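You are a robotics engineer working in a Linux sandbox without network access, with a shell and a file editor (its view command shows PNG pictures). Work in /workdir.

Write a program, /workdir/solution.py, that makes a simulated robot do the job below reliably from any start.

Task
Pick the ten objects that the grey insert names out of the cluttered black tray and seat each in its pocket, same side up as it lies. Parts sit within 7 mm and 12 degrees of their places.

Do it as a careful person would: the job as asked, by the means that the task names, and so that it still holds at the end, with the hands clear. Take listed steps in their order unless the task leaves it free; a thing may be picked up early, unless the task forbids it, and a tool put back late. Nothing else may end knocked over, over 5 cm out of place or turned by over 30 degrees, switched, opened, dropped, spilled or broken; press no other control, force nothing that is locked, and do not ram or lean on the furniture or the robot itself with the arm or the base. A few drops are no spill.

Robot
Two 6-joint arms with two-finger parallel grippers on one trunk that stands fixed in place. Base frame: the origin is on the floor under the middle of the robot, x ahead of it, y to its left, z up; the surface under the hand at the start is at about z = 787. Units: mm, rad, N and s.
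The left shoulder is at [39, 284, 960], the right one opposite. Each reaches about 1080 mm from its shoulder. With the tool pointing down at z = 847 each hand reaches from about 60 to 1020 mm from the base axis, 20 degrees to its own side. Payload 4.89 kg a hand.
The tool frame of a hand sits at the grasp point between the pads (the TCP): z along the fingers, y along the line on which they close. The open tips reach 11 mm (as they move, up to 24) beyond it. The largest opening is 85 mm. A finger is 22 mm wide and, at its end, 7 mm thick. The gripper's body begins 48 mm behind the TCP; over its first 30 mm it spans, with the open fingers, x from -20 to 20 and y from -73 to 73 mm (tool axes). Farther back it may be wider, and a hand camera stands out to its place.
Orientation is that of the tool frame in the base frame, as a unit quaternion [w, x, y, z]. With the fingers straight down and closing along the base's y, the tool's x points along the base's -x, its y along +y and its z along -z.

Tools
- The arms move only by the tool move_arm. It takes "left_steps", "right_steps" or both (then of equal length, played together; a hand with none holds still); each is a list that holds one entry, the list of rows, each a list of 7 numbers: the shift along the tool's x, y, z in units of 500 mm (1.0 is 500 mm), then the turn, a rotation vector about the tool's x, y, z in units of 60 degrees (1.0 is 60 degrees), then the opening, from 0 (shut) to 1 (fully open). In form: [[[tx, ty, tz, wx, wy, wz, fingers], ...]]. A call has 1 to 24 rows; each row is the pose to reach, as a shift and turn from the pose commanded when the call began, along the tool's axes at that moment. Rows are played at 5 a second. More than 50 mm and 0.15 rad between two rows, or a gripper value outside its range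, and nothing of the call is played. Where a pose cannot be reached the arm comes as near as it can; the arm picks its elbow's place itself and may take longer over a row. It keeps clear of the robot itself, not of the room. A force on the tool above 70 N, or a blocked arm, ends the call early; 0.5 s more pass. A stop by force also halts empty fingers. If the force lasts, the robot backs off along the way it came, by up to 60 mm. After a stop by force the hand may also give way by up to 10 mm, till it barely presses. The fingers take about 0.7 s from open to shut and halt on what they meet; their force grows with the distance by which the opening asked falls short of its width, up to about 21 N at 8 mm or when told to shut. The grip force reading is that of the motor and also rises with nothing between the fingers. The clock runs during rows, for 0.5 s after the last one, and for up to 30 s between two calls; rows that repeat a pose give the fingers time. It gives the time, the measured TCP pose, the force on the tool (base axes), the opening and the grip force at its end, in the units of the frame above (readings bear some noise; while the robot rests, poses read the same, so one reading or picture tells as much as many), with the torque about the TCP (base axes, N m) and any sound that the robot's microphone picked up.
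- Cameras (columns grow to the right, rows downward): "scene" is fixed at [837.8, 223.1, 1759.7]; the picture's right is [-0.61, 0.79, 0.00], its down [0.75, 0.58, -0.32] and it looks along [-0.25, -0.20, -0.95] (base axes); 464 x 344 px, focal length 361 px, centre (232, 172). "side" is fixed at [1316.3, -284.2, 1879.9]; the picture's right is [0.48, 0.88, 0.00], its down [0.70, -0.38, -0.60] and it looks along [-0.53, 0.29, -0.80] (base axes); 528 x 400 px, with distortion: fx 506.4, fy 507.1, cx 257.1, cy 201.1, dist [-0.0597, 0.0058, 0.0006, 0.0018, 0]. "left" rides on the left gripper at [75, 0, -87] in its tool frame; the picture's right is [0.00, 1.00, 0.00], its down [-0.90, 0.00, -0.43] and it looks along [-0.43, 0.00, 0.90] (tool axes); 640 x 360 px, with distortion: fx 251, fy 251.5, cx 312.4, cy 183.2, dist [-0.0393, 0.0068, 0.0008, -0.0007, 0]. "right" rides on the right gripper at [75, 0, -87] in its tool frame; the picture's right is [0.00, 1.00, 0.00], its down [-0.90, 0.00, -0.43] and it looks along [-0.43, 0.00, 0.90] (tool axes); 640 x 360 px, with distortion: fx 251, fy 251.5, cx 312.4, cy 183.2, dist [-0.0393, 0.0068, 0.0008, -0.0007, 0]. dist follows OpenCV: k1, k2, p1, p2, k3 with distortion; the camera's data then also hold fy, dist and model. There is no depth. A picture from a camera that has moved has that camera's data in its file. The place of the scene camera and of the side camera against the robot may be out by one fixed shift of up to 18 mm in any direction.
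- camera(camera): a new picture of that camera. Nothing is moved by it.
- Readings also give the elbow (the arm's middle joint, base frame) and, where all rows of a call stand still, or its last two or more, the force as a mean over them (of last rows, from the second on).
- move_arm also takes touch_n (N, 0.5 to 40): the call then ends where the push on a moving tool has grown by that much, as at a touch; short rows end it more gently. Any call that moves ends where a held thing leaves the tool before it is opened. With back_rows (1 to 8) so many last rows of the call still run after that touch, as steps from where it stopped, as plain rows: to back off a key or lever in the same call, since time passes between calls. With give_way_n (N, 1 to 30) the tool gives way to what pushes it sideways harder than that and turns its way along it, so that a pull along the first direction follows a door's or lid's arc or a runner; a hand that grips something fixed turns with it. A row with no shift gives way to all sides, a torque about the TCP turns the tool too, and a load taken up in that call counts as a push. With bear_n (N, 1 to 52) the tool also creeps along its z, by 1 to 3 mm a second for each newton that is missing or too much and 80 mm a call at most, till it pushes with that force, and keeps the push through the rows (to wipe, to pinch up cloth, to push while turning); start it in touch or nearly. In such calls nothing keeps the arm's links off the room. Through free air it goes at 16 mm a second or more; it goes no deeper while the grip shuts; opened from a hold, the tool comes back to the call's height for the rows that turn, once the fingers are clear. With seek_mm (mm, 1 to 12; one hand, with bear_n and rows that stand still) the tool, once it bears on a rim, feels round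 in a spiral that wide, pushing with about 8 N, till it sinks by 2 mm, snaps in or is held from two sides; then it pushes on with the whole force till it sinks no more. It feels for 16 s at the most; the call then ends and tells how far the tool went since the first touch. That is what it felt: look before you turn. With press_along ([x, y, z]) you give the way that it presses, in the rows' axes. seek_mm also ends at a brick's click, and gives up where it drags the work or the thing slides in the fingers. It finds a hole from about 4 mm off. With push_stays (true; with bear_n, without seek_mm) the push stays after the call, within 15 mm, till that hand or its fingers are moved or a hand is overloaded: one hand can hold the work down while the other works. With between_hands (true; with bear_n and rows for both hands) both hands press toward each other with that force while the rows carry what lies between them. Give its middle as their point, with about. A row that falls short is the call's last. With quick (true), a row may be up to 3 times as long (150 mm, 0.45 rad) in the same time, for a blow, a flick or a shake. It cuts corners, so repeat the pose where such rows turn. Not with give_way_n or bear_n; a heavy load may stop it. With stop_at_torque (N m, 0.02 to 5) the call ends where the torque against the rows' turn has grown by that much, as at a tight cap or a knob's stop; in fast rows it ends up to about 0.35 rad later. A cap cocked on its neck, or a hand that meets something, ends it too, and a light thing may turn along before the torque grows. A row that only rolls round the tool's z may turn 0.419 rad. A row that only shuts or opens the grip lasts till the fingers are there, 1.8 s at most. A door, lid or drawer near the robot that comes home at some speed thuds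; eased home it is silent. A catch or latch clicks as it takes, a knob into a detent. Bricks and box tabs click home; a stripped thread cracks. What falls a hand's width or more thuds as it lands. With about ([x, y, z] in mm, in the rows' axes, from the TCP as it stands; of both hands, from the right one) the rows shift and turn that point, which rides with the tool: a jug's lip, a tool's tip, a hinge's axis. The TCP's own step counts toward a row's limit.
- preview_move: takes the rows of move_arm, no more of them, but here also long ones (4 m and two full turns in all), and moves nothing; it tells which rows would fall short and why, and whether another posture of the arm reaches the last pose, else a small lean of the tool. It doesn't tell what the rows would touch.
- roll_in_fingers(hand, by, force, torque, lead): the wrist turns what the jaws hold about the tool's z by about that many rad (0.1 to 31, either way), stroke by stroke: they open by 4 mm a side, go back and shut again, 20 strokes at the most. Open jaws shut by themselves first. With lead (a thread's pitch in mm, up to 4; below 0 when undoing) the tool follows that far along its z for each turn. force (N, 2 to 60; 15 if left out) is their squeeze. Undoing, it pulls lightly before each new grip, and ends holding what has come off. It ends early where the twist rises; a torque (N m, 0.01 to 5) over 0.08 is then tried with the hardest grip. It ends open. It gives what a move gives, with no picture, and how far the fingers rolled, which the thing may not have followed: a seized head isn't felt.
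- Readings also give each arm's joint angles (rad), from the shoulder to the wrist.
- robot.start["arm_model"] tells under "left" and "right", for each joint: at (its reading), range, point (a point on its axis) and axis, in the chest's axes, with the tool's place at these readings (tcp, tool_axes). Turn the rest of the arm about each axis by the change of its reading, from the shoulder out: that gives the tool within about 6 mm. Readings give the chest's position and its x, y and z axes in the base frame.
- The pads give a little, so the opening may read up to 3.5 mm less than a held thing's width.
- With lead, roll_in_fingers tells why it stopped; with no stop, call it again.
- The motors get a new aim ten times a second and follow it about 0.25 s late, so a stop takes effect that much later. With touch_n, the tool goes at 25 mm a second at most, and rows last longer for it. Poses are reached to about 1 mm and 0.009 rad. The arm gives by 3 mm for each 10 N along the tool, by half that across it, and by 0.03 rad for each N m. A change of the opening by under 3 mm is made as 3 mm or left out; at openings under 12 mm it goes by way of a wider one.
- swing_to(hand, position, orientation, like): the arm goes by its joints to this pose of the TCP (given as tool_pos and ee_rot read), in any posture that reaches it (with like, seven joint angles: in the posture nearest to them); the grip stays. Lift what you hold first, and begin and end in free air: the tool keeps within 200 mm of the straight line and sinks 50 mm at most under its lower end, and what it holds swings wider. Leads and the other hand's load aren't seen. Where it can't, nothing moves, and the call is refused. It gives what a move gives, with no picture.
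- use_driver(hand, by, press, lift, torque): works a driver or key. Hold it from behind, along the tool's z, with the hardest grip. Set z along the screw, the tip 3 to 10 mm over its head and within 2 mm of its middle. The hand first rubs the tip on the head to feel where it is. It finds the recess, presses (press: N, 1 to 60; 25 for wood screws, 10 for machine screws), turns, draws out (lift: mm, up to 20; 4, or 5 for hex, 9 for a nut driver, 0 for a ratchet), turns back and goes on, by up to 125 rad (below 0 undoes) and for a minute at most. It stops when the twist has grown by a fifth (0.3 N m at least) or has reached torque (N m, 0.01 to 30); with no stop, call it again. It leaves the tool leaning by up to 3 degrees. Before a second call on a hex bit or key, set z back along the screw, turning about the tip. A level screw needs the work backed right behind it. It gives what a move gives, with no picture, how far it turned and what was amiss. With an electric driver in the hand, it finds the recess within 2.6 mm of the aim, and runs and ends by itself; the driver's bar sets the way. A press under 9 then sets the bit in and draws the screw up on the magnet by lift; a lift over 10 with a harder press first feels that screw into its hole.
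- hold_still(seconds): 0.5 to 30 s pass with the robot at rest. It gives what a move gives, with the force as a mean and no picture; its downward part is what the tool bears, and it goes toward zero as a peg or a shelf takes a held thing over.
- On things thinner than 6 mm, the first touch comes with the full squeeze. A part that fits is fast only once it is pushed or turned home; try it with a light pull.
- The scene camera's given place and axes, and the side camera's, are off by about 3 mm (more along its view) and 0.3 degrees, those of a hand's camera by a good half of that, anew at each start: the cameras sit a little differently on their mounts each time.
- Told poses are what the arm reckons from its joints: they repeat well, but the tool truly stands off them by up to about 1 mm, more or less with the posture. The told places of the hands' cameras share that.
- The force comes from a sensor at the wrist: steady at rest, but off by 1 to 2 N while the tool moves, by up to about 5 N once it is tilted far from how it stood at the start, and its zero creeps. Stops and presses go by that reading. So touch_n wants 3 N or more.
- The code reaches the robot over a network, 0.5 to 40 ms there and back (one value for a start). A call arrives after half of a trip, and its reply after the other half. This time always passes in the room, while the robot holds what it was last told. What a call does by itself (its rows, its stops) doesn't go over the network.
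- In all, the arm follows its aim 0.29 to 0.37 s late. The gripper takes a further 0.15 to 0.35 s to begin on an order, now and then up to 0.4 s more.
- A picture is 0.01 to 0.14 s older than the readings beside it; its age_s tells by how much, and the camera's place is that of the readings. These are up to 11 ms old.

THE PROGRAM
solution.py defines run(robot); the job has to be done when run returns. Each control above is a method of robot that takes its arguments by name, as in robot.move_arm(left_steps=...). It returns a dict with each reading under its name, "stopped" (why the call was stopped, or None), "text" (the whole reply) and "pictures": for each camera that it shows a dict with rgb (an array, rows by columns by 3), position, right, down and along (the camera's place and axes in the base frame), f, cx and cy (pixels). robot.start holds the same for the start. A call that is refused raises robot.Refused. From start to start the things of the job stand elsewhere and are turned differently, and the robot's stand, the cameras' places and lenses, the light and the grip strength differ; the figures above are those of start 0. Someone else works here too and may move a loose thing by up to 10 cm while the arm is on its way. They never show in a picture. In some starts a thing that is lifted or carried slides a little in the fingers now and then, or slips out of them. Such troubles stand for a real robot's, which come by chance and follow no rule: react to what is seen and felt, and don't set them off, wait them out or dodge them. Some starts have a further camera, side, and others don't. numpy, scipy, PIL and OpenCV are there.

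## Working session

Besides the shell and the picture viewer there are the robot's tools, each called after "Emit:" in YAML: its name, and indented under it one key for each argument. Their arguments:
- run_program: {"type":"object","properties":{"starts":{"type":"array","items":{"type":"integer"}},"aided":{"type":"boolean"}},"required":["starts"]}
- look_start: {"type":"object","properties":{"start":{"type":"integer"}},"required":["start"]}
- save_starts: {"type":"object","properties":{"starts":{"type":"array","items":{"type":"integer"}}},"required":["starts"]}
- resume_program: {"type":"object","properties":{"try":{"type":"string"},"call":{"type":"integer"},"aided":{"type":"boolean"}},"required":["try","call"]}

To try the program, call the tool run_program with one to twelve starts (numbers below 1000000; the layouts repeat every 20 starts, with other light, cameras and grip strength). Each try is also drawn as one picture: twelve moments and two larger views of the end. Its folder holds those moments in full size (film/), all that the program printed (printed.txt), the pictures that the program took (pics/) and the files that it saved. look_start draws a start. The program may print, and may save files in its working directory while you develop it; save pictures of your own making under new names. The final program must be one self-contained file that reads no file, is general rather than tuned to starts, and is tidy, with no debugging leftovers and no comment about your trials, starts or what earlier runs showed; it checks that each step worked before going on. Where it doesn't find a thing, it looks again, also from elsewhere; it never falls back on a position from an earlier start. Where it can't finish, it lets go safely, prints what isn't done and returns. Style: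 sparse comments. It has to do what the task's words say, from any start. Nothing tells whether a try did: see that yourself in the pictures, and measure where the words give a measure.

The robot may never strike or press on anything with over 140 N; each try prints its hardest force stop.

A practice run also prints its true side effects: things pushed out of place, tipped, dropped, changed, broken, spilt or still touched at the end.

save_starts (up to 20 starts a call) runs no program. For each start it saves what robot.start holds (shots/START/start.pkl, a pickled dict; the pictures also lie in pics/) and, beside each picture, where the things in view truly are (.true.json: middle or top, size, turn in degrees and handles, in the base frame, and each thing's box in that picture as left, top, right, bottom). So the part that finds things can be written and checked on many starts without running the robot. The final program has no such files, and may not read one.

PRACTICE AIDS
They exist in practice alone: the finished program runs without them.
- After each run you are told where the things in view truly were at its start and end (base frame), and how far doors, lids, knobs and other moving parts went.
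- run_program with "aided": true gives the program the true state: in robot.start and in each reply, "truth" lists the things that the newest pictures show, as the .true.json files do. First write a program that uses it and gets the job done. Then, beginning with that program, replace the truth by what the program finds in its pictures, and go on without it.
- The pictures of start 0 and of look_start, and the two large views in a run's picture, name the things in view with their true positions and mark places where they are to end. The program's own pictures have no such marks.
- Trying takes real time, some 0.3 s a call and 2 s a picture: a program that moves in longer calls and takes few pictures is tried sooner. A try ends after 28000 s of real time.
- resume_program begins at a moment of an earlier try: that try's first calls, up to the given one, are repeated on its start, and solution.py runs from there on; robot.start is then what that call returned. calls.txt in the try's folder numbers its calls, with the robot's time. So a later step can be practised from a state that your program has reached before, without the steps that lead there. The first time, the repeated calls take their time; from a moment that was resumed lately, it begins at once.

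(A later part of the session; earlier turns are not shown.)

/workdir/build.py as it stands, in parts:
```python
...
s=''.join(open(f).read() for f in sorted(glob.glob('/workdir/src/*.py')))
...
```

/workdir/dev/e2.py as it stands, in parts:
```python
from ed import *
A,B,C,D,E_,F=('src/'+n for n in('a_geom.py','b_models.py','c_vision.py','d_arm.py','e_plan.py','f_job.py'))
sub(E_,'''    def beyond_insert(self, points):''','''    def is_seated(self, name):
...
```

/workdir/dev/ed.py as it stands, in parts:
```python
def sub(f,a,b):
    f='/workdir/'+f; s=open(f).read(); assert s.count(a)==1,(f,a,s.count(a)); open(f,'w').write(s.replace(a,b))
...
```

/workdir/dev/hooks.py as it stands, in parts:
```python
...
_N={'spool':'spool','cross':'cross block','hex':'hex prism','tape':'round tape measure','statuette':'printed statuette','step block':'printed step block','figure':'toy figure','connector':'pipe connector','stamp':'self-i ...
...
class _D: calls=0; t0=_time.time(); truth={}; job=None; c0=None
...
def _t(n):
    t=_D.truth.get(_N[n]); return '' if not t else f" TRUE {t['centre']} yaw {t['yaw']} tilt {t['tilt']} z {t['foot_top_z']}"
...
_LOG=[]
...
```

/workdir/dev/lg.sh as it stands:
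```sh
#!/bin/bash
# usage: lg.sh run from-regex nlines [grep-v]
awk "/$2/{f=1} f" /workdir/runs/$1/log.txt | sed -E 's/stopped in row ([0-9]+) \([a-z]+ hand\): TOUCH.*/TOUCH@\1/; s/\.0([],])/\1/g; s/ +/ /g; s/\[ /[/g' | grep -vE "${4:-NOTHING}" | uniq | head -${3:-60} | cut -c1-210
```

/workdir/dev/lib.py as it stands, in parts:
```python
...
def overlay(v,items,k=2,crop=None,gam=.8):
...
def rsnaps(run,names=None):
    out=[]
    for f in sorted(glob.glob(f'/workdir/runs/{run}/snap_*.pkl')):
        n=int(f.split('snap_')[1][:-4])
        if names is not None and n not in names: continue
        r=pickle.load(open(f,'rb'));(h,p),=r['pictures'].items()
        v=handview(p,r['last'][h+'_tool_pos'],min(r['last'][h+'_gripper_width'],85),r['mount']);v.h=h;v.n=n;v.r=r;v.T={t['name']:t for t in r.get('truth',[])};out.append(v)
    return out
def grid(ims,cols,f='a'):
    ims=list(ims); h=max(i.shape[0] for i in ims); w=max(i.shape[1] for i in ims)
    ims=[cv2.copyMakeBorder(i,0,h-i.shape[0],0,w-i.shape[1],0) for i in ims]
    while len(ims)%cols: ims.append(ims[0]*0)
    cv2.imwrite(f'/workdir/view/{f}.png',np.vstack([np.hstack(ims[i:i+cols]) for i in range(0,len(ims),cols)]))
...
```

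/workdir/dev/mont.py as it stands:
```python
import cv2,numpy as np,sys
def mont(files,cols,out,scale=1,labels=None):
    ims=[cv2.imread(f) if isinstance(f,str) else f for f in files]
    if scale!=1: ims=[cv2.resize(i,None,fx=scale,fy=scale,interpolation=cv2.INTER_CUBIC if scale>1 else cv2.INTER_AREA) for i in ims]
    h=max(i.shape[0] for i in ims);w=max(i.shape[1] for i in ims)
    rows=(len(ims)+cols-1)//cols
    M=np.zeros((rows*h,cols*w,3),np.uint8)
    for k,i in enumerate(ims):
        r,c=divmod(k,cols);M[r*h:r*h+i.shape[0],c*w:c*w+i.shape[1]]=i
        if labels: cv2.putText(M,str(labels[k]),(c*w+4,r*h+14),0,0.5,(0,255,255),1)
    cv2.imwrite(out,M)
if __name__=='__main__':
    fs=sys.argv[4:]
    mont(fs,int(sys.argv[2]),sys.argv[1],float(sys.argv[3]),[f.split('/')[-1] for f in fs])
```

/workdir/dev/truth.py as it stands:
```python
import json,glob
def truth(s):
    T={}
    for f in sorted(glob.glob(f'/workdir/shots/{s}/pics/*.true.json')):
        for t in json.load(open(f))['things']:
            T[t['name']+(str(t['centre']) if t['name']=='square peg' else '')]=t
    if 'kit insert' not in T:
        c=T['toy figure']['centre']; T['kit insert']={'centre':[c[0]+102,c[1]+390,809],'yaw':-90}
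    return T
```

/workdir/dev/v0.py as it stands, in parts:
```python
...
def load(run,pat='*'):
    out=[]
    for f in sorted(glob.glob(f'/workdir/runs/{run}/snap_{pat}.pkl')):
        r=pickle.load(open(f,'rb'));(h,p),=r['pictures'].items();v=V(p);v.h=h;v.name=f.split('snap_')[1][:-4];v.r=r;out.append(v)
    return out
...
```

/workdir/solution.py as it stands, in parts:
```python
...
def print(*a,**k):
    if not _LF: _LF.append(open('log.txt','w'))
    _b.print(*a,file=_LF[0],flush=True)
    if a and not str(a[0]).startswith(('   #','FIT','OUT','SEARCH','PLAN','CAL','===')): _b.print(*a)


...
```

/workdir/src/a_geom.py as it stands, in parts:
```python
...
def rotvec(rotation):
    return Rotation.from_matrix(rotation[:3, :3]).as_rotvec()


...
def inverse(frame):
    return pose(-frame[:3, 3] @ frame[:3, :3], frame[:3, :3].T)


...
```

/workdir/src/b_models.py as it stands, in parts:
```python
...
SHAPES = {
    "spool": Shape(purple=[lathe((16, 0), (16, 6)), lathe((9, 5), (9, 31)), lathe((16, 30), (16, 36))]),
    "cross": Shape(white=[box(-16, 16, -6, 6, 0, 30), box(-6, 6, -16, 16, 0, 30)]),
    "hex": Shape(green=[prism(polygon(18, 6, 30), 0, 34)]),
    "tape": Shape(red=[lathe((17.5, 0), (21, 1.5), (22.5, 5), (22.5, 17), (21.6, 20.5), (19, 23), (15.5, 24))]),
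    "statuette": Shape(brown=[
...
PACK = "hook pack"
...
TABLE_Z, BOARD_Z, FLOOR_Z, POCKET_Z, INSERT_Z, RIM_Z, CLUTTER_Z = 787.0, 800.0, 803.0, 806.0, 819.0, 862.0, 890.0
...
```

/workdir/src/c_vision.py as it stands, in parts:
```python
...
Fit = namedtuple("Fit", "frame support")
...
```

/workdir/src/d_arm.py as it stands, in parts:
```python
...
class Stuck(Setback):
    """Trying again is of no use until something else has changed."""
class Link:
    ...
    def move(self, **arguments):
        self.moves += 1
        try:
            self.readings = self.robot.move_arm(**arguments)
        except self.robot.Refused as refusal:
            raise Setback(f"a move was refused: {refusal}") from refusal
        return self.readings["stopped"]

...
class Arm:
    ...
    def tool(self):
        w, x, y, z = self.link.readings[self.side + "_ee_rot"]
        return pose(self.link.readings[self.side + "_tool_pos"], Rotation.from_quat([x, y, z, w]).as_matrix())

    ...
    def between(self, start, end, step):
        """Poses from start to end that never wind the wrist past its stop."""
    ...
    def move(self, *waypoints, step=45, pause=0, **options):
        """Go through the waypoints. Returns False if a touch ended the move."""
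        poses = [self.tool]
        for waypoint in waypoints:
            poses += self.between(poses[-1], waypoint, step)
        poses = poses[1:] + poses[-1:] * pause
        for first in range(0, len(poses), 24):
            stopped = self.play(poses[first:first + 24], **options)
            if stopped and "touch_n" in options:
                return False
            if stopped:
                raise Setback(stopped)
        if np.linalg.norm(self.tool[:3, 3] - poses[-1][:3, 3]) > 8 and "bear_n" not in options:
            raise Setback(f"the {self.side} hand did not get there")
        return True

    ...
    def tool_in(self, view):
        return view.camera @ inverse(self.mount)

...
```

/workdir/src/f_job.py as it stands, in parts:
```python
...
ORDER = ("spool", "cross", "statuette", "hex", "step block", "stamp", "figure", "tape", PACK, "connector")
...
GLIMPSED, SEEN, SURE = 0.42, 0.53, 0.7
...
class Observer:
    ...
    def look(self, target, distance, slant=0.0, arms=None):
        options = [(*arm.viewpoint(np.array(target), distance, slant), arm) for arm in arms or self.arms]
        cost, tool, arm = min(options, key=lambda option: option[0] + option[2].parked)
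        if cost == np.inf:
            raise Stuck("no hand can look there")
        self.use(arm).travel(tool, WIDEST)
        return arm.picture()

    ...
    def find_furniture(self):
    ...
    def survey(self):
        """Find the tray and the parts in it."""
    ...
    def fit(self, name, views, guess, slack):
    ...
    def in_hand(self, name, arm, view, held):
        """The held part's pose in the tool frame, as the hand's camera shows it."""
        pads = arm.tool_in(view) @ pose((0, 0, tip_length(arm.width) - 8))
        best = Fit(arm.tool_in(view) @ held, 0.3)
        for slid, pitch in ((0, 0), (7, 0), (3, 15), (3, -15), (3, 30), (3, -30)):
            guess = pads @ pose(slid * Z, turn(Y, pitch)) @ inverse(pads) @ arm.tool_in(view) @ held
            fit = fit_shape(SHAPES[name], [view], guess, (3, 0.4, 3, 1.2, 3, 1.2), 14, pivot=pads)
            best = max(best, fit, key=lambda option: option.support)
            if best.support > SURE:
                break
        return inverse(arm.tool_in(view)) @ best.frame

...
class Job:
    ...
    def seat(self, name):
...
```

```bash
cd /workdir; dev/lg.sh 015_start108 "=== connector SEATED" 95 "^OUT|in_hand|park<use|travel<look|SEARCH (figure|hex|spool|step|stat|conn|cross|stamp)|set_opening" | cut -c1-190
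```

```text
=== connector SEATED
FIT check spool v[186, 188, 190] s0.78 at [990.2 460.3 823.6] [0. -0.2 -0.1] d[0.4 -0.3 -0.4 0.2 -0.2 0. ] TRUE [991, 462, 824] yaw -90.0 tilt 0 z [806, 842]
FIT check cross v[186, 188, 190] s0.76 at [988.5 378.6 820.5] [-0.3 0.1 90.1] d[0.1 -0. -0.4 0.1 -0.1 0.1] TRUE [989, 380, 821] yaw -90.0 tilt 0 z [806, 836]
FIT check statuette v[186, 188, 190] s0.76 at [989.6 269.2 849.7] [-1.9 -2.5 0.3] d[3.7 -2.3 -0.5 -1.5 -2.7 0.4] TRUE [989, 271, 849] yaw -90.0 tilt 0 z [806, 893]
FIT check hex v[186, 188, 190] s0.82 at [919. 360.2 822.7] [-0.5 0.1 60.6] d[0. -0.1 -0.4 -0.2 -0.1 0.1] TRUE [920, 361, 823] yaw 30.0 tilt 0 z [806, 840]
FIT check step block v[186, 188, 190] s0.82 at [708.4 409.1 843. ] [-0.7 2.1 0.4] d[-2.1 -0.6 0.2 0. 1.9 0.4] TRUE [710, 410, 843] yaw -90.0 tilt 0 z [806, 881]
FIT check stamp v[186, 188, 190] s0.88 at [875.3 270.5 823.5] [0.8 -0.1 0. ] d[-0.5 0.1 0.6 0.6 0.1 0.2] TRUE [870, 271, 824] yaw 90.0 tilt 92 z [805, 843]
FIT check figure v[186, 188, 190] s0.72 at [727.5 296.9 827. ] [0.1 1. -0.2] d[-0.1 -0.6 -0.3 0.2 0.2 -0.2] TRUE [728, 297, 827] yaw -90.0 tilt 0 z [806, 848]
FIT check tape v[186, 188, 190] s0.71 at [842.9 360.2 822.3] [4.1 -0.4 0.3] d[1.2 -0.3 -0.4 0.1 0.1 0. ] TRUE [843, 360, 818] yaw -90.0 tilt 0 z [806, 830]
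SEARCH tape v[192, 194] s0.53 [842.7 363. 811. 11.2 0. 0.2] 0.2s TRUE [843, 360, 818] yaw -90.0 tilt 0 z [806, 830]
SEARCH tape v[192, 194] s0.49 [845. 361.3 838.8 -77.4 5.1 85.1] 0.4s TRUE [843, 360, 818] yaw -90.0 tilt 0 z [806, 830]
SEARCH tape v[192, 194] s0.51 [843.1 366.8 819.9 27.4 58.2 -138.8] 0.4s TRUE [843, 360, 818] yaw -90.0 tilt 0 z [806, 830]
FIT check hook pack v[186, 188, 190] s0.82 at [875.7 458.7 822.8] [0.1 -0.1 0. ] d[0.7 0.6 -0.4 0.6 -0.5 -0.1] TRUE [876, 459, 824] yaw -90.0 tilt 0 z [806, 841]
FIT check connector v[186, 188, 190] s0.77 at [727. 481.2 830.4] [1.5 0.3 0.2] d[-0.1 0.4 -0.3 1.2 0.1 0.4] TRUE [727, 481, 831] yaw -91.0 tilt 0 z [806, 855]
=== tape call 194 real 409s
SEARCH tape v[196, 198] s0.49 [842.6 362. 810.6 6.9 -0.9 -0. ] 0.2s TRUE [843, 360, 818] yaw -90.0 tilt 0 z [806, 830]
SEARCH tape v[196, 198] s0.49 [844.6 361. 838.7 -76.7 6.2 83.2] 0.5s TRUE [843, 360, 818] yaw -90.0 tilt 0 z [806, 830]
SEARCH tape v[196, 198] s0.54 [849.9 362.7 818.1 -58.9 -41.3 125.9] 0.5s TRUE [843, 360, 818] yaw -90.0 tilt 0 z [806, 830]
PLAN tape cost 4.0 left grip(6, 0, 15) tilt 24 yaw 19 op 60 side [0. 0. 0.] goal [476.7 0. 787. 0. 0. 135. ]
 #201 410s l travel<approach n14 [834.9, 360.6, 936.6] w59.8 g0.0 F[-0.3, 1, 2.2] 
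FIT approach tape v[202] s0.73 at [835.9 358.9 824.7] [-60.4 -33.3 115.3] d[-3.9 -3.4 -0. -0. 0. -12.3] TRUE [843, 360, 818] yaw -90.0 tilt 0 z [806, 830]
SEARCH tape v[204, 206] s0.51 [851.2 361.9 815.9 -57.4 -32.5 122.2] 0.2s TRUE [843, 360, 818] yaw -90.0 tilt 0 z [806, 830]
SEARCH tape v[204, 206] s0.49 [844.6 360.8 838.2 -77.5 5.8 85.9] 0.4s TRUE [843, 360, 818] yaw -90.0 tilt 0 z [806, 830]
SEARCH tape v[204, 206] s0.57 [850.3 363. 818.3 -64.9 -43.1 129. ] 0.4s TRUE [843, 360, 818] yaw -90.0 tilt 0 z [806, 830]
tape: it is not where it seemed to be
PLAN tape cost 4.3 left grip(6, 0, 15) tilt 17 yaw 13 op 60 side [0. 0. 0.] goal [476.7 0. 787. 0. 0. 165. ]
 #209 434s l travel<approach n14 [835.8, 357.5, 933.6] w59.8 g0.0 F[0, 0.4, 0.8] 
FIT approach tape v[210] s0.83 at [838.4 359.1 824.3] [-65.3 -40.4 125.9] d[-1.8 -1.5 0. 0. 0. -3.8] TRUE [843, 360, 818] yaw -90.0 tilt 0 z [806, 830]
 #211 439s l feel<grasp n19 [835.1, 356.8, 846.5] w59.8 g0.0 F[0.3, 0.4, 1.3] 
 #213 443s l transfer<seat n6 [834.8, 356.1, 948.8] w40.1 g43.3 F[0.1, 0.9, 0.6] 
 #214 446s l travel<deliver n14 [492.7, 8.3, 927.5] w40.1 g42.7 F[-2.5, -1.3, -0.2] 
 #216 448s l lower<deliver n4 [496.2, 11.8, 836] w40.1 g42.3 F[-2.1, -2.6, 0.1] 
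 #217 449s l feel<lower n5 [496.4, 11.5, 831.3] w40.1 g42.8 F[-2.5, -1.8, 1.7] TOUCH@4
 #218 450s l lower<deliver n1 [497, 11.1, 830.8] w40.1 g42.9 F[-3.2, -1.8, 12.7] 
 #219 451s l feel<lower n4 [496.1, 10.9, 830.8] w40.1 g42.6 F[-1.9, -1.9, 2.5] TOUCH@2
 #220 452s l lower<deliver n1 [498.6, 12.2, 829.7] w40.1 g43.0 F[-1.7, -0.6, 13.9] 
 #221 453s l feel<lower n4 [498.1, 11.8, 829.9] w40.1 g42.4 F[-3.2, -3.1, 2] TOUCH@3
 #222 454s l lower<deliver n1 [496.9, 12, 829.8] w40.1 g42.3 F[0.4, -2.2, 11] 
 #223 455s l feel<lower n3 [496.3, 12.2, 828.6] w40.1 g43.0 F[-2.6, -2.4, -0.5] TOUCH@2
 #224 456s l lower<deliver n1 [496.9, 13, 828.1] w40.1 g43.3 F[-3, -2.5, 2.5] 
 #225 457s l feel<lower n3 [497, 12.6, 828] w40.1 g42.8 F[-2.3, -2.4, 1.1] TOUCH@3
 #226 458s l lower<deliver n1 [496.8, 10.2, 827.9] w40.1 g42.5 F[-1.4, -0.2, 5.2] 
 #227 460s l travel<deliver n5 [495.7, 9.3, 933.2] w40.1 g42.6 F[-2.8, -2.1, -0.8] 
 #228 461s l travel<deliver n3 [496.4, 11.5, 937.1] w40.1 g42.8 F[-2.7, -2.3, -1.5] 
 #230 463s l lower<deliver n5 [496.6, 11.7, 834.4] w40.1 g42.8 F[-2, -1.8, -0.7] 
 #231 464s l feel<lower n4 [497, 11.7, 828.1] w40.1 g42.7 F[-2, -1.7, 1.6] TOUCH@4
 #232 465s l lower<deliver n1 [497.1, 11.7, 827.8] w40.1 g43.1 F[-3, -1.8, 7.7] 
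 #233 466s l feel<lower n3 [497.5, 11.8, 827.7] w40.1 g42.7 F[-1.8, -2.7, 0.9] TOUCH@3
 #234 467s l lower<deliver n1 [499.3, 11.4, 827.7] w39.4 g42.8 F[-4.1, -1.8, 7.9] 
 #235 468s l feel<lower n4 [499, 11.3, 828] w39.4 g42.6 F[-2.6, -2, 0.1] TOUCH@3
 #236 469s l lower<deliver n1 [496.4, 11.5, 827.5] w39.4 g43.0 F[-0.3, -2.3, 7.5] 
 #237 470s l feel<lower n3 [495.5, 12.6, 827.4] w39.4 g42.8 F[-2.3, -3, 1] TOUCH@3
 #238 471s l lower<deliver n1 [496.2, 14.6, 827.1] w39.4 g42.9 F[-2.2, -4.4, 6.8] 
 #239 472s l feel<lower n4 [496.6, 14.4, 827.2] w39.4 g42.7 F[-2.4, -3.5, 2.2] TOUCH@2
 #240 473s l lower<deliver n1 [497, 11.8, 827.2] w39.4 g42.9 F[-3.9, 1.4, 14.3] 
 #241 474s l travel<deliver n5 [494.8, 10.3, 930.7] w39.4 g42.7 F[-2.7, -1.9, -1.1] 
 #242 476s l travel<deliver n3 [496.3, 11.1, 935.6] w39.4 g42.9 F[-1.9, -2.7, -1.5] 
 #244 478s l lower<deliver n5 [506, 16.1, 838.2] w39.4 g43.1 F[-1.6, -0.9, -1.6] stopped in row 5 (left hand): the force on the tool passed its limit at 78 N (the readings are from after the
 #246 480s l travel<put_back n4 [505.4, 16.5, 936.7] w39.4 g43.1 F[-3.4, -2.9, -1.4] stops so far: 2, the hardest at 78 N
 #247 484s l travel<put_back n17 [835.2, 356.9, 950] w39.4 g43.0 F[-0.6, 1.2, 0.1] stops so far: 2, the hardest at 78 N
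 #248 489s l feel<put_back n22 [836.6, 357.3, 855] w39.4 g42.6 F[0.8, 3.2, 1.3] TOUCH@22
 #250 492s l let_go<put_back n7 [835.1, 356.8, 935.8] w50.0 g0.0 F[-0.4, 1.3, 0.4] stops so far: 2, the hardest at 78 N
tape: stopped in row 5 (left hand): the force on the tool passed its limit at 78 N (the readings are from after the stop); the commanded pose is now the measured one
SEARCH tape v[252, 254] s0.66 [839.2 360.6 811.7 3.7 2.8 0. ] 0.2s TRUE [840, 360, 826] yaw -85.0 tilt 27 z [803, 848]
SEARCH tape v[252, 254] s0.54 [843.4 360.5 839.3 72.9 67.9 -138.4] 0.4s TRUE [840, 360, 826] yaw -85.0 tilt 27 z [803, 848]
SEARCH tape v[252, 254] s0.63 [846.3 355.9 818.6 -58.8 -7.7 91.3] 0.4s TRUE [840, 360, 826] yaw -85.0 tilt 27 z [803, 848]
PLAN tape cost 0.5 left grip(0, 0, 15) tilt 2 yaw -30 op 60 side [0. 0. 0.] goal [844.3 361.1 806.1 -0.2 0. -0.1]
 #255 501s l travel<approach n9 [839.4, 359, 934.5] w59.8 g0.0 F[-0.4, -0.1, 1.4] stops so far: 2, the hardest at 78 N
FIT approach tape v[256] s0.75 at [840.1 360.5 823.7] [3.7 2.8 -0. ] d[0.3 0.6 0. -0. -0. -0. ] TRUE [840, 360, 826] yaw -85.0 tilt 27 z [803, 848]
 #257 505s l feel<grasp n20 [839.6, 360.5, 843.2] w59.8 g0.0 F[-0.1, 0.4, 0.6] stops so far: 2, the hardest at 78 N
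 #259 509s l transfer<seat n6 [839.4, 359.9, 937] w44.9 g42.5 F[0.3, -0.3, -0.5] stops so far: 2, the hardest at 78 N
 #260 510s l travel<deliver n3 [842.8, 362.3, 933.8] w44.9 g42.0 F[-1.1, 0, 0.2] stops so far: 2, the hardest at 78 N
 #262 512s l lower<deliver n3 [841.9, 363.2, 864.2] w44.9 g42.6 F[-0.6, 0.5, 1.1] stops so far: 2, the hardest at 78 N
 #263 514s l feel<lower n5 [841.6, 363.4, 843] w44.9 g42.4 F[-0.4, 0.3, 2] stops so far: 2, the hardest at 78 N
 #265 518s l let_go<transfer n7 [841.4, 363.2, 934.8] w55.1 g0.1 F[-0.2, 0.7, -0.1] stops so far: 2, the hardest at 78 N
FIT check tape v[266] s0.86 at [842.5 359.3 818.2] [-0.2 -0. -0.2] d[-2.1 -2.4 0. -0. -0.1 0. ] TRUE [842, 361, 818] yaw -90.0 tilt 0 z [806, 830]
=== tape SEATED
FIT check spool v[268, 270, 272] s0.81 at [990.3 460.4 823.5] [0.2 -0.3 -0.1] d[0.3 0.1 -0.1 0.2 -0.1 -0. ] TRUE [991, 462, 824] yaw -90.0 tilt 0 z [806, 842]
FIT check cross v[268, 270, 272] s0.75 at [988.4 378.7 820.4] [-0.3 0.1 89.9] d[0. 0. -0.1 0. 0. -0.2] TRUE [989, 380, 821] yaw -90.0 tilt 0 z [806, 836]
FIT check statuette v[268, 270, 272] s0.72 at [989.7 269. 849.4] [-1.9 -3. 0.9] d[0.5 -0.3 -0.3 -0. -0.5 0.5] TRUE [989, 271, 849] yaw -90.0 tilt 0 z [806, 893]
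FIT check hex v[268, 270, 272] s0.80 at [919. 360.2 822.5] [-0.7 0.3 60.9] d[0.1 -0. -0.1 -0.2 0.1 0.3] TRUE [920, 361, 823] yaw 30.0 tilt 0 z [806, 840]
FIT check step block v[268, 270, 272] s0.79 at [708.1 408.8 842.9] [-0.7 2.2 0.4] d[-0.2 -0. -0.1 0. 0.1 -0.1] TRUE [710, 410, 843] yaw -90.0 tilt 0 z [806, 881]
FIT check stamp v[268, 270, 272] s0.88 at [875.1 270.6 823.5] [0.9 -0.1 0. ] d[-0.1 0.3 0. 0.2 -0. -0.1] TRUE [870, 271, 824] yaw 90.0 tilt 92 z [805, 843]
FIT check figure v[268, 270, 272] s0.73 at [727.4 296.5 826.8] [0.1 1. -0.2] d[-0.1 -0.1 -0.3 0.1 -0. -0. ] TRUE [728, 297, 827] yaw -90.0 tilt 0 z [806, 848]
FIT check tape v[268, 270, 272] s0.80 at [841.5 360.1 818.6] [-0.1 0.1 -0.1] d[-0.5 1.5 0.4 0.1 0.1 0. ] TRUE [842, 361, 818] yaw -90.0 tilt 0 z [806, 830]
FIT check hook pack v[268, 270, 272] s0.82 at [875.6 458.7 822.8] [0.3 0.1 0. ] d[0.1 0.1 0.1 0.2 0.1 -0.1] TRUE [876, 459, 824] yaw -90.0 tilt 0 z [806, 841]
FIT check connector v[268, 270, 272] s0.77 at [726.8 481. 830. ] [1.8 0.3 0.3] d[0.1 0.2 -0.3 0.3 0. 0.1] TRUE [727, 481, 831] yaw -91.0 tilt 0 z [806, 855]
 #273 527s l park<run n12 [400.6, 540.7, 1120.5] w85.3 g0.1 F[-0.2, 0, -0.1] stops so far: 2, the hardest at 78 N
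All ten parts are seated.
real 563s calls 273
```

```bash
cd /workdir; dev/lg.sh 015_start105 "=== connector" 60 "^OUT|park<use|travel<look|SEARCH (figure|hex|spool|step|stat|tape|hook|cross|stamp)|FIT check (spool|cross|stat|hex|step|stamp|fig|tape|hook)" | cut -c1-200
```

```text
=== connector call 194 real 406s
PLAN connector cost 6.8 right grip(50, -5, 40) tilt 16 yaw 0 op 34 side [0. 0. 0.] goal [499.4 -0.1 787.7 0. 0. 0. ]
 #198 389s r travel<approach n19 [938.9, -182.5, 934] w34.4 g0.0 F[-0.5, 0.2, -0.8] 
FIT approach connector v[199] s0.92 at [894.8 -176.8 828.2] [0. -0. 0.3] d[1.2 1.1 0. 0. -0. 0.1] TRUE [895, -177, 828] yaw -90.0 tilt 0 z [803, 852]
 #200 393s r feel<grasp n17 [939.6, -182.1, 859.1] w34.4 g0.1 F[-0.1, -0.3, -0.2] 
 #201 395s r set_opening<grasp n3 [939.5, -182.1, 859.2] w26.8 g24.0 F[-0.1, -0.7, 0.1] 
 #202 397s r transfer<seat n6 [939.8, -181.8, 939.1] w0.0 g17.9 F[-0.1, 0.3, -1.3] stopped in row 5 (right hand): the held thing left the tool; the commanded pose is now the measured one
 #203 398s r set_opening<put_back n3 [939.8, -181.8, 939.4] w0.0 g18.2 F[-0.4, 0.3, -1.2] 
connector: stopped in row 5 (right hand): the held thing left the tool; the commanded pose is now the measured one
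SEARCH connector v[205, 207] s0.89 [894.8 -173.4 804.1 0.4 -0.4 3.2] 0.8s TRUE [895, -173, 828] yaw -87.0 tilt 0 z [803, 852]
PLAN connector cost 3.5 right grip(50, -5, 40) tilt 16 yaw 3 op 37 side [0. 0. 0.] goal [499.4 -0.1 787.7 0. 0. 0. ]
 #210 410s r travel<approach n13 [940, -175.9, 933] w36.7 g0.0 F[-0.6, -0.6, -1.2] 
FIT approach connector v[211] s0.96 at [894.5 -173.3 828.6] [0.4 -0.4 3.1] d[-0.7 0.1 0. 0. -0. -0.1] TRUE [895, -173, 828] yaw -87.0 tilt 0 z [803, 852]
 #212 414s r feel<grasp n16 [940.1, -175.8, 859.3] w36.7 g0.1 F[-0.1, -0.4, -1] 
 #213 416s r set_opening<grasp n3 [940.1, -175.8, 859.3] w26.8 g23.4 F[-0.3, -0.5, -0.7] 
 #214 418s r transfer<seat n6 [940, -176.2, 959.6] w0.0 g19.3 F[0.1, -0.1, -1.1] stopped in row 6 (right hand): the held thing left the tool; the commanded pose is now the measured one
 #215 419s r set_opening<put_back n3 [940, -176.3, 959.8] w0.0 g18.9 F[0.2, -0.3, -0.7] 
connector: stopped in row 6 (right hand): the held thing left the tool; the commanded pose is now the measured one
SEARCH connector v[217, 219] s0.88 [920.9 -176.8 804.4 1.2 -0.4 0.8] 0.4s TRUE [921, -176, 828] yaw -89.0 tilt 0 z [803, 852]
PLAN connector cost 6.1 right grip(50, -5, 40) tilt 16 yaw 1 op 34 side [0. 0. 0.] goal [499.4 -0.1 787.7 0. 0. 0. ]
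 #222 431s r travel<approach n14 [966.3, -183.5, 936.6] w34.4 g0.0 F[-0.4, -0.3, -0.4] 
FIT approach connector v[223] s0.89 at [920.5 -176.8 828.9] [1.2 -0.4 0.8] d[-0.8 0.3 0. 0. 0. -0.1] TRUE [921, -176, 828] yaw -89.0 tilt 0 z [803, 852]
 #224 435s r feel<grasp n17 [965.8, -181.4, 860.1] w34.4 g0.0 F[0, -0.8, -0.4] 
 #225 437s r set_opening<grasp n3 [965.9, -181.5, 860.1] w26.5 g23.6 F[0.1, -1, -0.6] 
 #226 439s r transfer<seat n6 [965.1, -180.7, 959.8] w26.5 g23.7 F[-0.9, -0.6, -1.5] 
 #227 442s r travel<deliver n13 [545.3, -7, 958.1] w26.5 g23.5 F[0.1, -0.6, -1.2] 
FIT in_hand connector v[228] s0.95 at [499.8 -2.4 928.2] [-0.2 1.1 0. ] d[-0.5 -0.3 1.2 -0.1 1.2 -0.2] TRUE [500, -2, 926] yaw -90.0 tilt 1 z [901, 951]
 #229 444s r lower<deliver n5 [544.6, -4.3, 856.3] w26.5 g23.5 F[-0.6, -0.5, -0.8] 
 #230 446s r feel<lower n4 [545.5, -5, 844.5] w26.8 g23.4 F[0.1, -0.7, 0] TOUCH@4
 #231 447s r set_opening<let_go n3 [545.4, -5.1, 844.5] w36.4 g0.1 F[0.3, -0.9, -0.8] 
 #232 450s r let_go<transfer n7 [544.5, -4.6, 934.9] w36.4 g0.0 F[0.2, -0.6, -1.4] 
FIT check connector v[233] s0.96 at [500.5 -0.5 812.9] [0.7 -0.1 0.3] d[0.5 -0.1 0.6 0.7 -0.1 0.3] TRUE [501, 0, 812] yaw -90.0 tilt 0 z [787, 837]
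PLAN connector cost 0.3 left grip(11, 0, 15) tilt 1 yaw 0 op 42 side [0. 0. 0.] goal [778.2 482.1 806.1 -0. -0. -0.2]
 #235 458s l travel<approach n18 [509.9, -0.3, 935] w42.5 g0.1 F[0.5, -0.9, 0.7] 
FIT approach connector v[236] s0.94 at [500.3 -0.3 812.9] [0.7 -0.1 0.3] d[-0.3 0.1 -0. -0. 0. -0. ] TRUE [501, 0, 812] yaw -90.0 tilt 0 z [787, 837]
 #237 464s l feel<grasp n24 [511.2, -0.6, 820.6] w42.5 g0.0 F[0.7, -0.4, -0.2] 
 #238 466s l set_opening<grasp n3 [511.1, -0.6, 820.6] w28.4 g23.9 F[1, -1.1, 0] 
 #239 468s l transfer<seat n7 [511.3, -0.6, 936] w28.4 g24.1 F[1, -0.4, -1.2] 
 #240 470s l travel<deliver n15 [662.9, 260.7, 935.4] w0.0 g19.0 F[0.4, -0.6, -0.4] stopped in row 8 (left hand): the held thing left the tool; the commanded pose is now the measured one heard: thud
 #241 471s l set_opening<put_back n3 [662.8, 260.5, 935.4] w0.0 g19.3 F[0.3, -0.9, -0.1] 
connector: stopped in row 8 (left hand): the held thing left the tool; the commanded pose is now the measured one
SEARCH connector v[243, 245] s0.61 [572.6 149.6 789.7 -11.1 25.3 -155.6] 0.8s TRUE [579, 135, 804] yaw 21.0 tilt 90 z [783, 824]
SEARCH connector v[243, 245] s0.90 [568.1 158.1 805.2 89.9 15.9 17.7] 0.3s TRUE [579, 135, 804] yaw 21.0 tilt 90 z [783, 824]
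=== connector NOT SEATED
=== spool call 251 real 502s
PLAN spool cost 9.3 left grip(0, 0, 32) tilt 32 yaw 10 op 47 side [0. 0. 0.] goal [483.4 -6.9 802.9 37.5 90.5 69.3]
 #258 502s l travel<approach n19 [1053.2, 465.4, 934.4] w46.8 g0.0 F[0.4, 0.8, -2.2] 
FIT approach spool v[259] s0.53 at [1050.7 462.9 828.7] [35.8 63. 74.1] d[-0. -0.9 0. 0. -0. 2.2] TRUE [1053, 464, 828] yaw -83.0 tilt 62 z [803, 853]
 #260 506s l feel<grasp n19 [1054.3, 464.3, 849.6] w46.8 g0.0 F[0.7, 0.5, -1.5] 
 #261 508s l set_opening<grasp n3 [1054.2, 464.3, 849.5] w31.7 g23.7 F[0.7, 0.7, -1.5] 
 #262 510s l transfer<seat n6 [1054.2, 464.8, 946.6] w31.7 g24.6 F[0.7, 0.5, -3.3] 
 #263 515s l travel<deliver n18 [508.8, 7.1, 935.7] w31.7 g23.7 F[0.2, 0.1, -1.2] 
FIT in_hand spool v[264] s0.67 at [500.3 1.3 917.7] [36. 86.5 70.9] d[1.3 0.9 -1.7 1.6 -3.8 -0.3] TRUE [501, 1, 917] yaw -69.0 tilt 84 z [895, 939]
FIT in_hand spool v[264] s0.66 at [500.4 1.3 917.5] [36.1 86.6 71. ] d[0.1 1.4 4.9 1.7 -3.6 -0.3] TRUE [501, 1, 917] yaw -69.0 tilt 84 z [895, 939]
FIT in_hand spool v[264] s0.54 at [500.5 1.1 919. ] [40.5 96.9 65.4] d[0.9 -0.2 -2.4 3.1 -7.4 1.4] TRUE [501, 1, 917] yaw -69.0 tilt 84 z [895, 939]
FIT in_hand spool v[264] s0.68 at [500.3 1.3 917.7] [35.7 86.1 71.1] d[-1.2 1.5 9.2 -3.8 9.6 -2.2] TRUE [501, 1, 917] yaw -69.0 tilt 84 z [895, 939]
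FIT in_hand spool v[264] s0.40 at [497.2 0.5 924.9] [48. 110.3 55.1] d[-3.5 -1.7 0.4 2.9 -6.6 1.3] TRUE [501, 1, 917] yaw -69.0 tilt 84 z [895, 939]
FIT in_hand spool v[264] s0.03 at [499.6 0.6 917.6] [23.2 64.6 83. ] d[-3.2 -0.1 9.5 -0.7 1.4 -0.2] TRUE [501, 1, 917] yaw -69.0 tilt 84 z [895, 939]
 #265 516s l lower<deliver n5 [510.1, 6, 834.1] w31.7 g24.2 F[0.9, -0.7, -0.4] 
 #266 518s l feel<lower n5 [510, 6.3, 821] w31.7 g23.9 F[0.8, -0.4, 0.3] TOUCH@5
```

```bash
cd /workdir; dev/lg.sh 015_start103 "=== hook pack" 18 "^OUT|park<use|travel<look" | cut -c1-200; grep -h -B1 -A8 "left the tool" runs/015_start1{03,05,10}/log.txt | grep -E "left the tool; the commanded pose is now the measured one (h|$)|SEARCH (spool|hex)" | sed -E 's/ +/ /g; s/the held.*one//' | cut -c1-170; cd dev; cat > w1.py <<'E'
from lib import *
import re
run=sys.argv[1]; V=rsnaps(run,[int(a) for a in sys.argv[2:]])
L=pickle.load(open(f'../runs/{run}/fits.pkl','rb'))
ims=[]
for v in V:
    c=[l for l in L if v.n in l[2]]
    b=max(c,key=lambda l:l[5]) if c else None
    ims.append(overlay(v,[(SHAPES[b[1]],b[4])] if b else [],k=1)[:290])
grid(ims,2)
E
grep -m1 -A12 "hook pack: stopped" ../runs/015_start103/log.txt | grep -m1 SEARCH
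```

```text
=== hook pack call 128 real 271s
PLAN hook pack cost 0.9 right grip[-57.5 1.5 35.1] tilt 45 yaw 61 op 36 side [-30.6 17. -0. ] goal [729.8 259.7 806.2 0. -0. 0. ]
 #130 250s r travel<approach n22 [650.9, -280.3, 935.5] w35.7 g0.1 F[0.5, -1.9, 1] 
FIT approach hook pack v[131] s0.75 at [690. -306.6 821. ] [-0. -0. -29.5] d[-0.2 -0.7 0. -0. -0. -0.5] TRUE [690, -306, 821] yaw -119.0 tilt 0 z [803, 838]
 #132 256s r feel<pinch n22 [652.3, -281, 849.8] w35.7 g0.1 F[1.2, -1.4, 0.8] 
 #133 257s r set_opening<pinch n3 [653, -281.4, 854.4] w16.0 g32.8 F[1.7, -2.6, 8.8] 
 #134 260s r transfer_pack<seat n7 [622.4, -265.3, 863.7] w12.0 g32.8 F[1.9, -3.6, 8.1] 
 #135 262s r transfer_pack<seat n8 [624.1, -265.6, 991.1] w0.8 g25.2 F[0.3, -2.6, -1.2] 
 #136 265s r travel<deliver_pack n14 [685.8, 174.8, 989.5] w0.0 g27.0 F[-0.2, -2.6, 0.3] stopped in row 11 (right hand): the held thing left the tool; the commanded pose is now the measured one
 #137 266s r set_opening<put_back n3 [685.9, 174.6, 989.6] w0.0 g26.7 F[0.1, -3, 0.1] 
hook pack: stopped in row 11 (right hand): the held thing left the tool; the commanded pose is now the measured one
SEARCH hook pack v[140, 142] s0.52 [708.3 72.7 820.8 -18.6 -18.1 -82.9] 0.9s TRUE [715, 87, 859] yaw -85.0 tilt 4 z [837, 882]
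SEARCH hook pack v[140, 142] s0.59 [713. 78.7 849.1 -5.8 85.5 -152.8] 0.6s TRUE [715, 87, 859] yaw -85.0 tilt 4 z [837, 882]
SEARCH hook pack v[140, 142] s0.34 [702. 122.8 853.6 45.4 -41.8 86.8] 0.7s TRUE [715, 87, 859] yaw -85.0 tilt 4 z [837, 882]
hook pack: there is no room to take it
=== hook pack NOT SEATED
=== connector call 142 real 305s
PLAN connector cost 4.9 right grip(50, -5, 40) tilt 8 yaw -1 op 34 side [0. 0. 0.] goal [577.8 281.7 806.2 0. -0. 0. ]
SEARCH spool v[39, 41] s0.89 [841. 260. 805.7 0.6 -1.3 -0. ] 0.1s TRUE [840.0, 260.0, 824.0] yaw -91.0 tilt 0 z [806.0, 842.0]
SEARCH hex v[120, 122] s0.84 [971.6 361.5 805.6 -0.3 -0. 58.7] 0.2s TRUE [972.0, 362.0, 823.0] yaw 30.0 tilt 0 z [806.0, 840.0]
 #240 470s l travel<deliver n15 [662.9, 260.7, 935.4] w0.0 g19.0 F[0.4, -0.6, -0.4] stopped in row 8 (left hand):  heard: thud
SEARCH spool v[26, 28] s0.83 [818.4 167.1 814. 29.8 3.4 0. ] 0.2s TRUE [819.0, 158.0, 830.0] yaw -79.0 tilt 31 z [806.0, 854.0]
SEARCH hook pack v[140, 142] s0.52 [708.3  72.7 820.8 -18.6 -18.1 -82.9] 0.9s TRUE [715.0, 87.0, 859.0] yaw -85.0 tilt 4 z [837.0, 882.0]
```

```bash
cd /workdir/dev; python w1.py 015_start103 140 142; cp ../view/a.png ../view/b.png; python w1.py 015_start105 243 245; python -c "
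import cv2,numpy as np
cv2.imwrite('../view/a.png',np.vstack([cv2.imread('../view/b.png'),cv2.imread('../view/a.png')]))"; grep -h "left the tool" ../runs/015_start1*/log.txt | grep "#" | sed -E 's/ +/ /g; s/the held.*one//' | cut -c1-170
```

```text
 #36 67s l travel<deliver n3 [845.0, 258.3, 934.7] w0.0 g26.1 F[-0.4, 0.3, -0.6] stopped in row 3 (left hand): 
 #136 265s r travel<deliver_pack n14 [685.8, 174.8, 989.5] w0.0 g27.0 F[-0.2, -2.6, 0.3] stopped in row 11 (right hand): 
 #116 222s l lower<deliver n3 [966.3, 358.7, 873.4] w0.0 g19.7 F[0.9, -0.1, 0.0] stopped in row 3 (left hand): 
 #202 397s r transfer<seat n6 [939.8, -181.8, 939.1] w0.0 g17.9 F[-0.1, 0.3, -1.3] stopped in row 5 (right hand): 
 #214 418s r transfer<seat n6 [940.0, -176.2, 959.6] w0.0 g19.3 F[0.1, -0.1, -1.1] stopped in row 6 (right hand): 
 #240 470s l travel<deliver n15 [662.9, 260.7, 935.4] w0.0 g19.0 F[0.4, -0.6, -0.4] stopped in row 8 (left hand):  heard: thud
 #110 208s l lower<deliver n3 [838.5, 364.3, 863.6] w32.6 g0.1 F[0.6, -0.1, 0.4] stopped in row 3 (left hand): 
 #23 50s l travel<deliver n13 [877.6, 245.0, 944.4] w0.0 g20.6 F[0.0, -0.4, -0.2] stopped in row 11 (left hand): 
```

View /workdir/view/a.png

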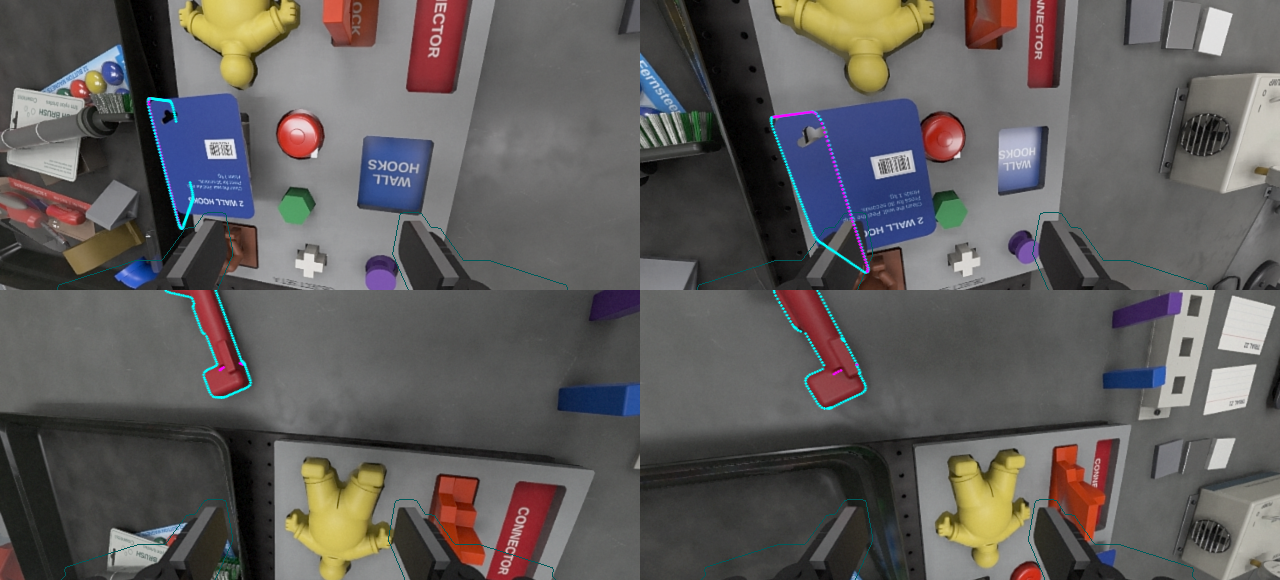

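```bash
cd /workdir/dev; python - <<'E'
from lib import *
v=rsnaps('015_start105',[243])[0]; print(v.T['pipe connector'])
E
cat > e4.py <<'E'
from ed import *
A,B,C,D,E_,F=('src/'+n for n in('a_geom.py','b_models.py','c_vision.py','d_arm.py','e_plan.py','f_job.py'))
sub(D,'''        if np.linalg.norm(self.tool[:3, 3] - poses[-1][:3, 3]) > 8 and "bear_n" not in options:''','''        if np.linalg.norm(self.tool[:3, 3] - poses[-1][:3, 3]) > (8 if "touch_n" in options else 35):''')
sub(F,'''        best = Fit(arm.tool_in(view) @ held, 0.3)''','''        best = Fit(arm.tool_in(view) @ held, 0.2)''')
sub(F,'''            best = max(best, fit, key=lambda option: option.support)
            if best.support > SURE:
                break
        return inverse''','''            best = fit if fit.support > best.support + 0.12 else best
            if best.support > SURE:
                break
        return inverse''')
E
python e4.py; cat > x4.py <<'E'
_rng=np.random.default_rng()
class _Dropped(BaseException): pass
_travel=Arm.travel
def travel(self,target,opening=None):
    f=_sys._getframe(1)
    if f.f_code.co_name in('deliver','deliver_pack'):
        n=f.f_locals.get('name',PACK)
        if _rng.random()<(0.9 if n in(PACK,'connector') else 0.65):
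            ps=self.between(self.tool,target,45); k=int(_rng.integers(0,len(ps))); o=inverse(self.tool)
            rows=[np.r_[s[:3,3]/500,rotvec(s)/np.radians(60),0 if i<k-1 else min(1,(self.width+12)/85)].tolist() for i,s in enumerate(o@p for p in (ps+ps[-1:]*3)[:k+3])]
            self.link.move(**{self.side+'_steps':[rows]}); self.opening=85
            job=_D.job; eyes=job.eyes; p=np.r_[ps[min(k,len(ps)-1)][:2,3],INSERT_Z]
            vs=[eyes.look(p,320,s) for s in(-20,20)]
            t=_D.truth.get(_N[n])
            if t: vs+=[eyes.look(np.array(t['centre'],float),230,s) for s in(24,-24)]
            print('   #DROP',n,k,len(ps),[v.n for v in vs],p,_t(n))
            _LOG.append(('drop',n,[v.n for v in vs],p,None,0))
            raise _Dropped()
    return _travel(self,target,opening)
Arm.travel=travel
def _CUSTOM(robot):
    job=Job(robot); job.eyes.find_furniture(); job.eyes.survey()
    def loc(n): raise Stuck('lost')
    job.eyes.locate=loc
    for n in ORDER:
        try: job.seat(n)
        except _Dropped: pass
E
cd ..; python build.py --extra dev/x4.py --calls 420 --clock 900
```

```text
{'name': 'pipe connector', 'centre': [579.0, 135.0, 804.0], 'size': [36.0, 136.0, 49.0], 'yaw': 21.0, 'tilt': 90, 'foot_top_z': [783.0, 824.0]}
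1788 lines
```

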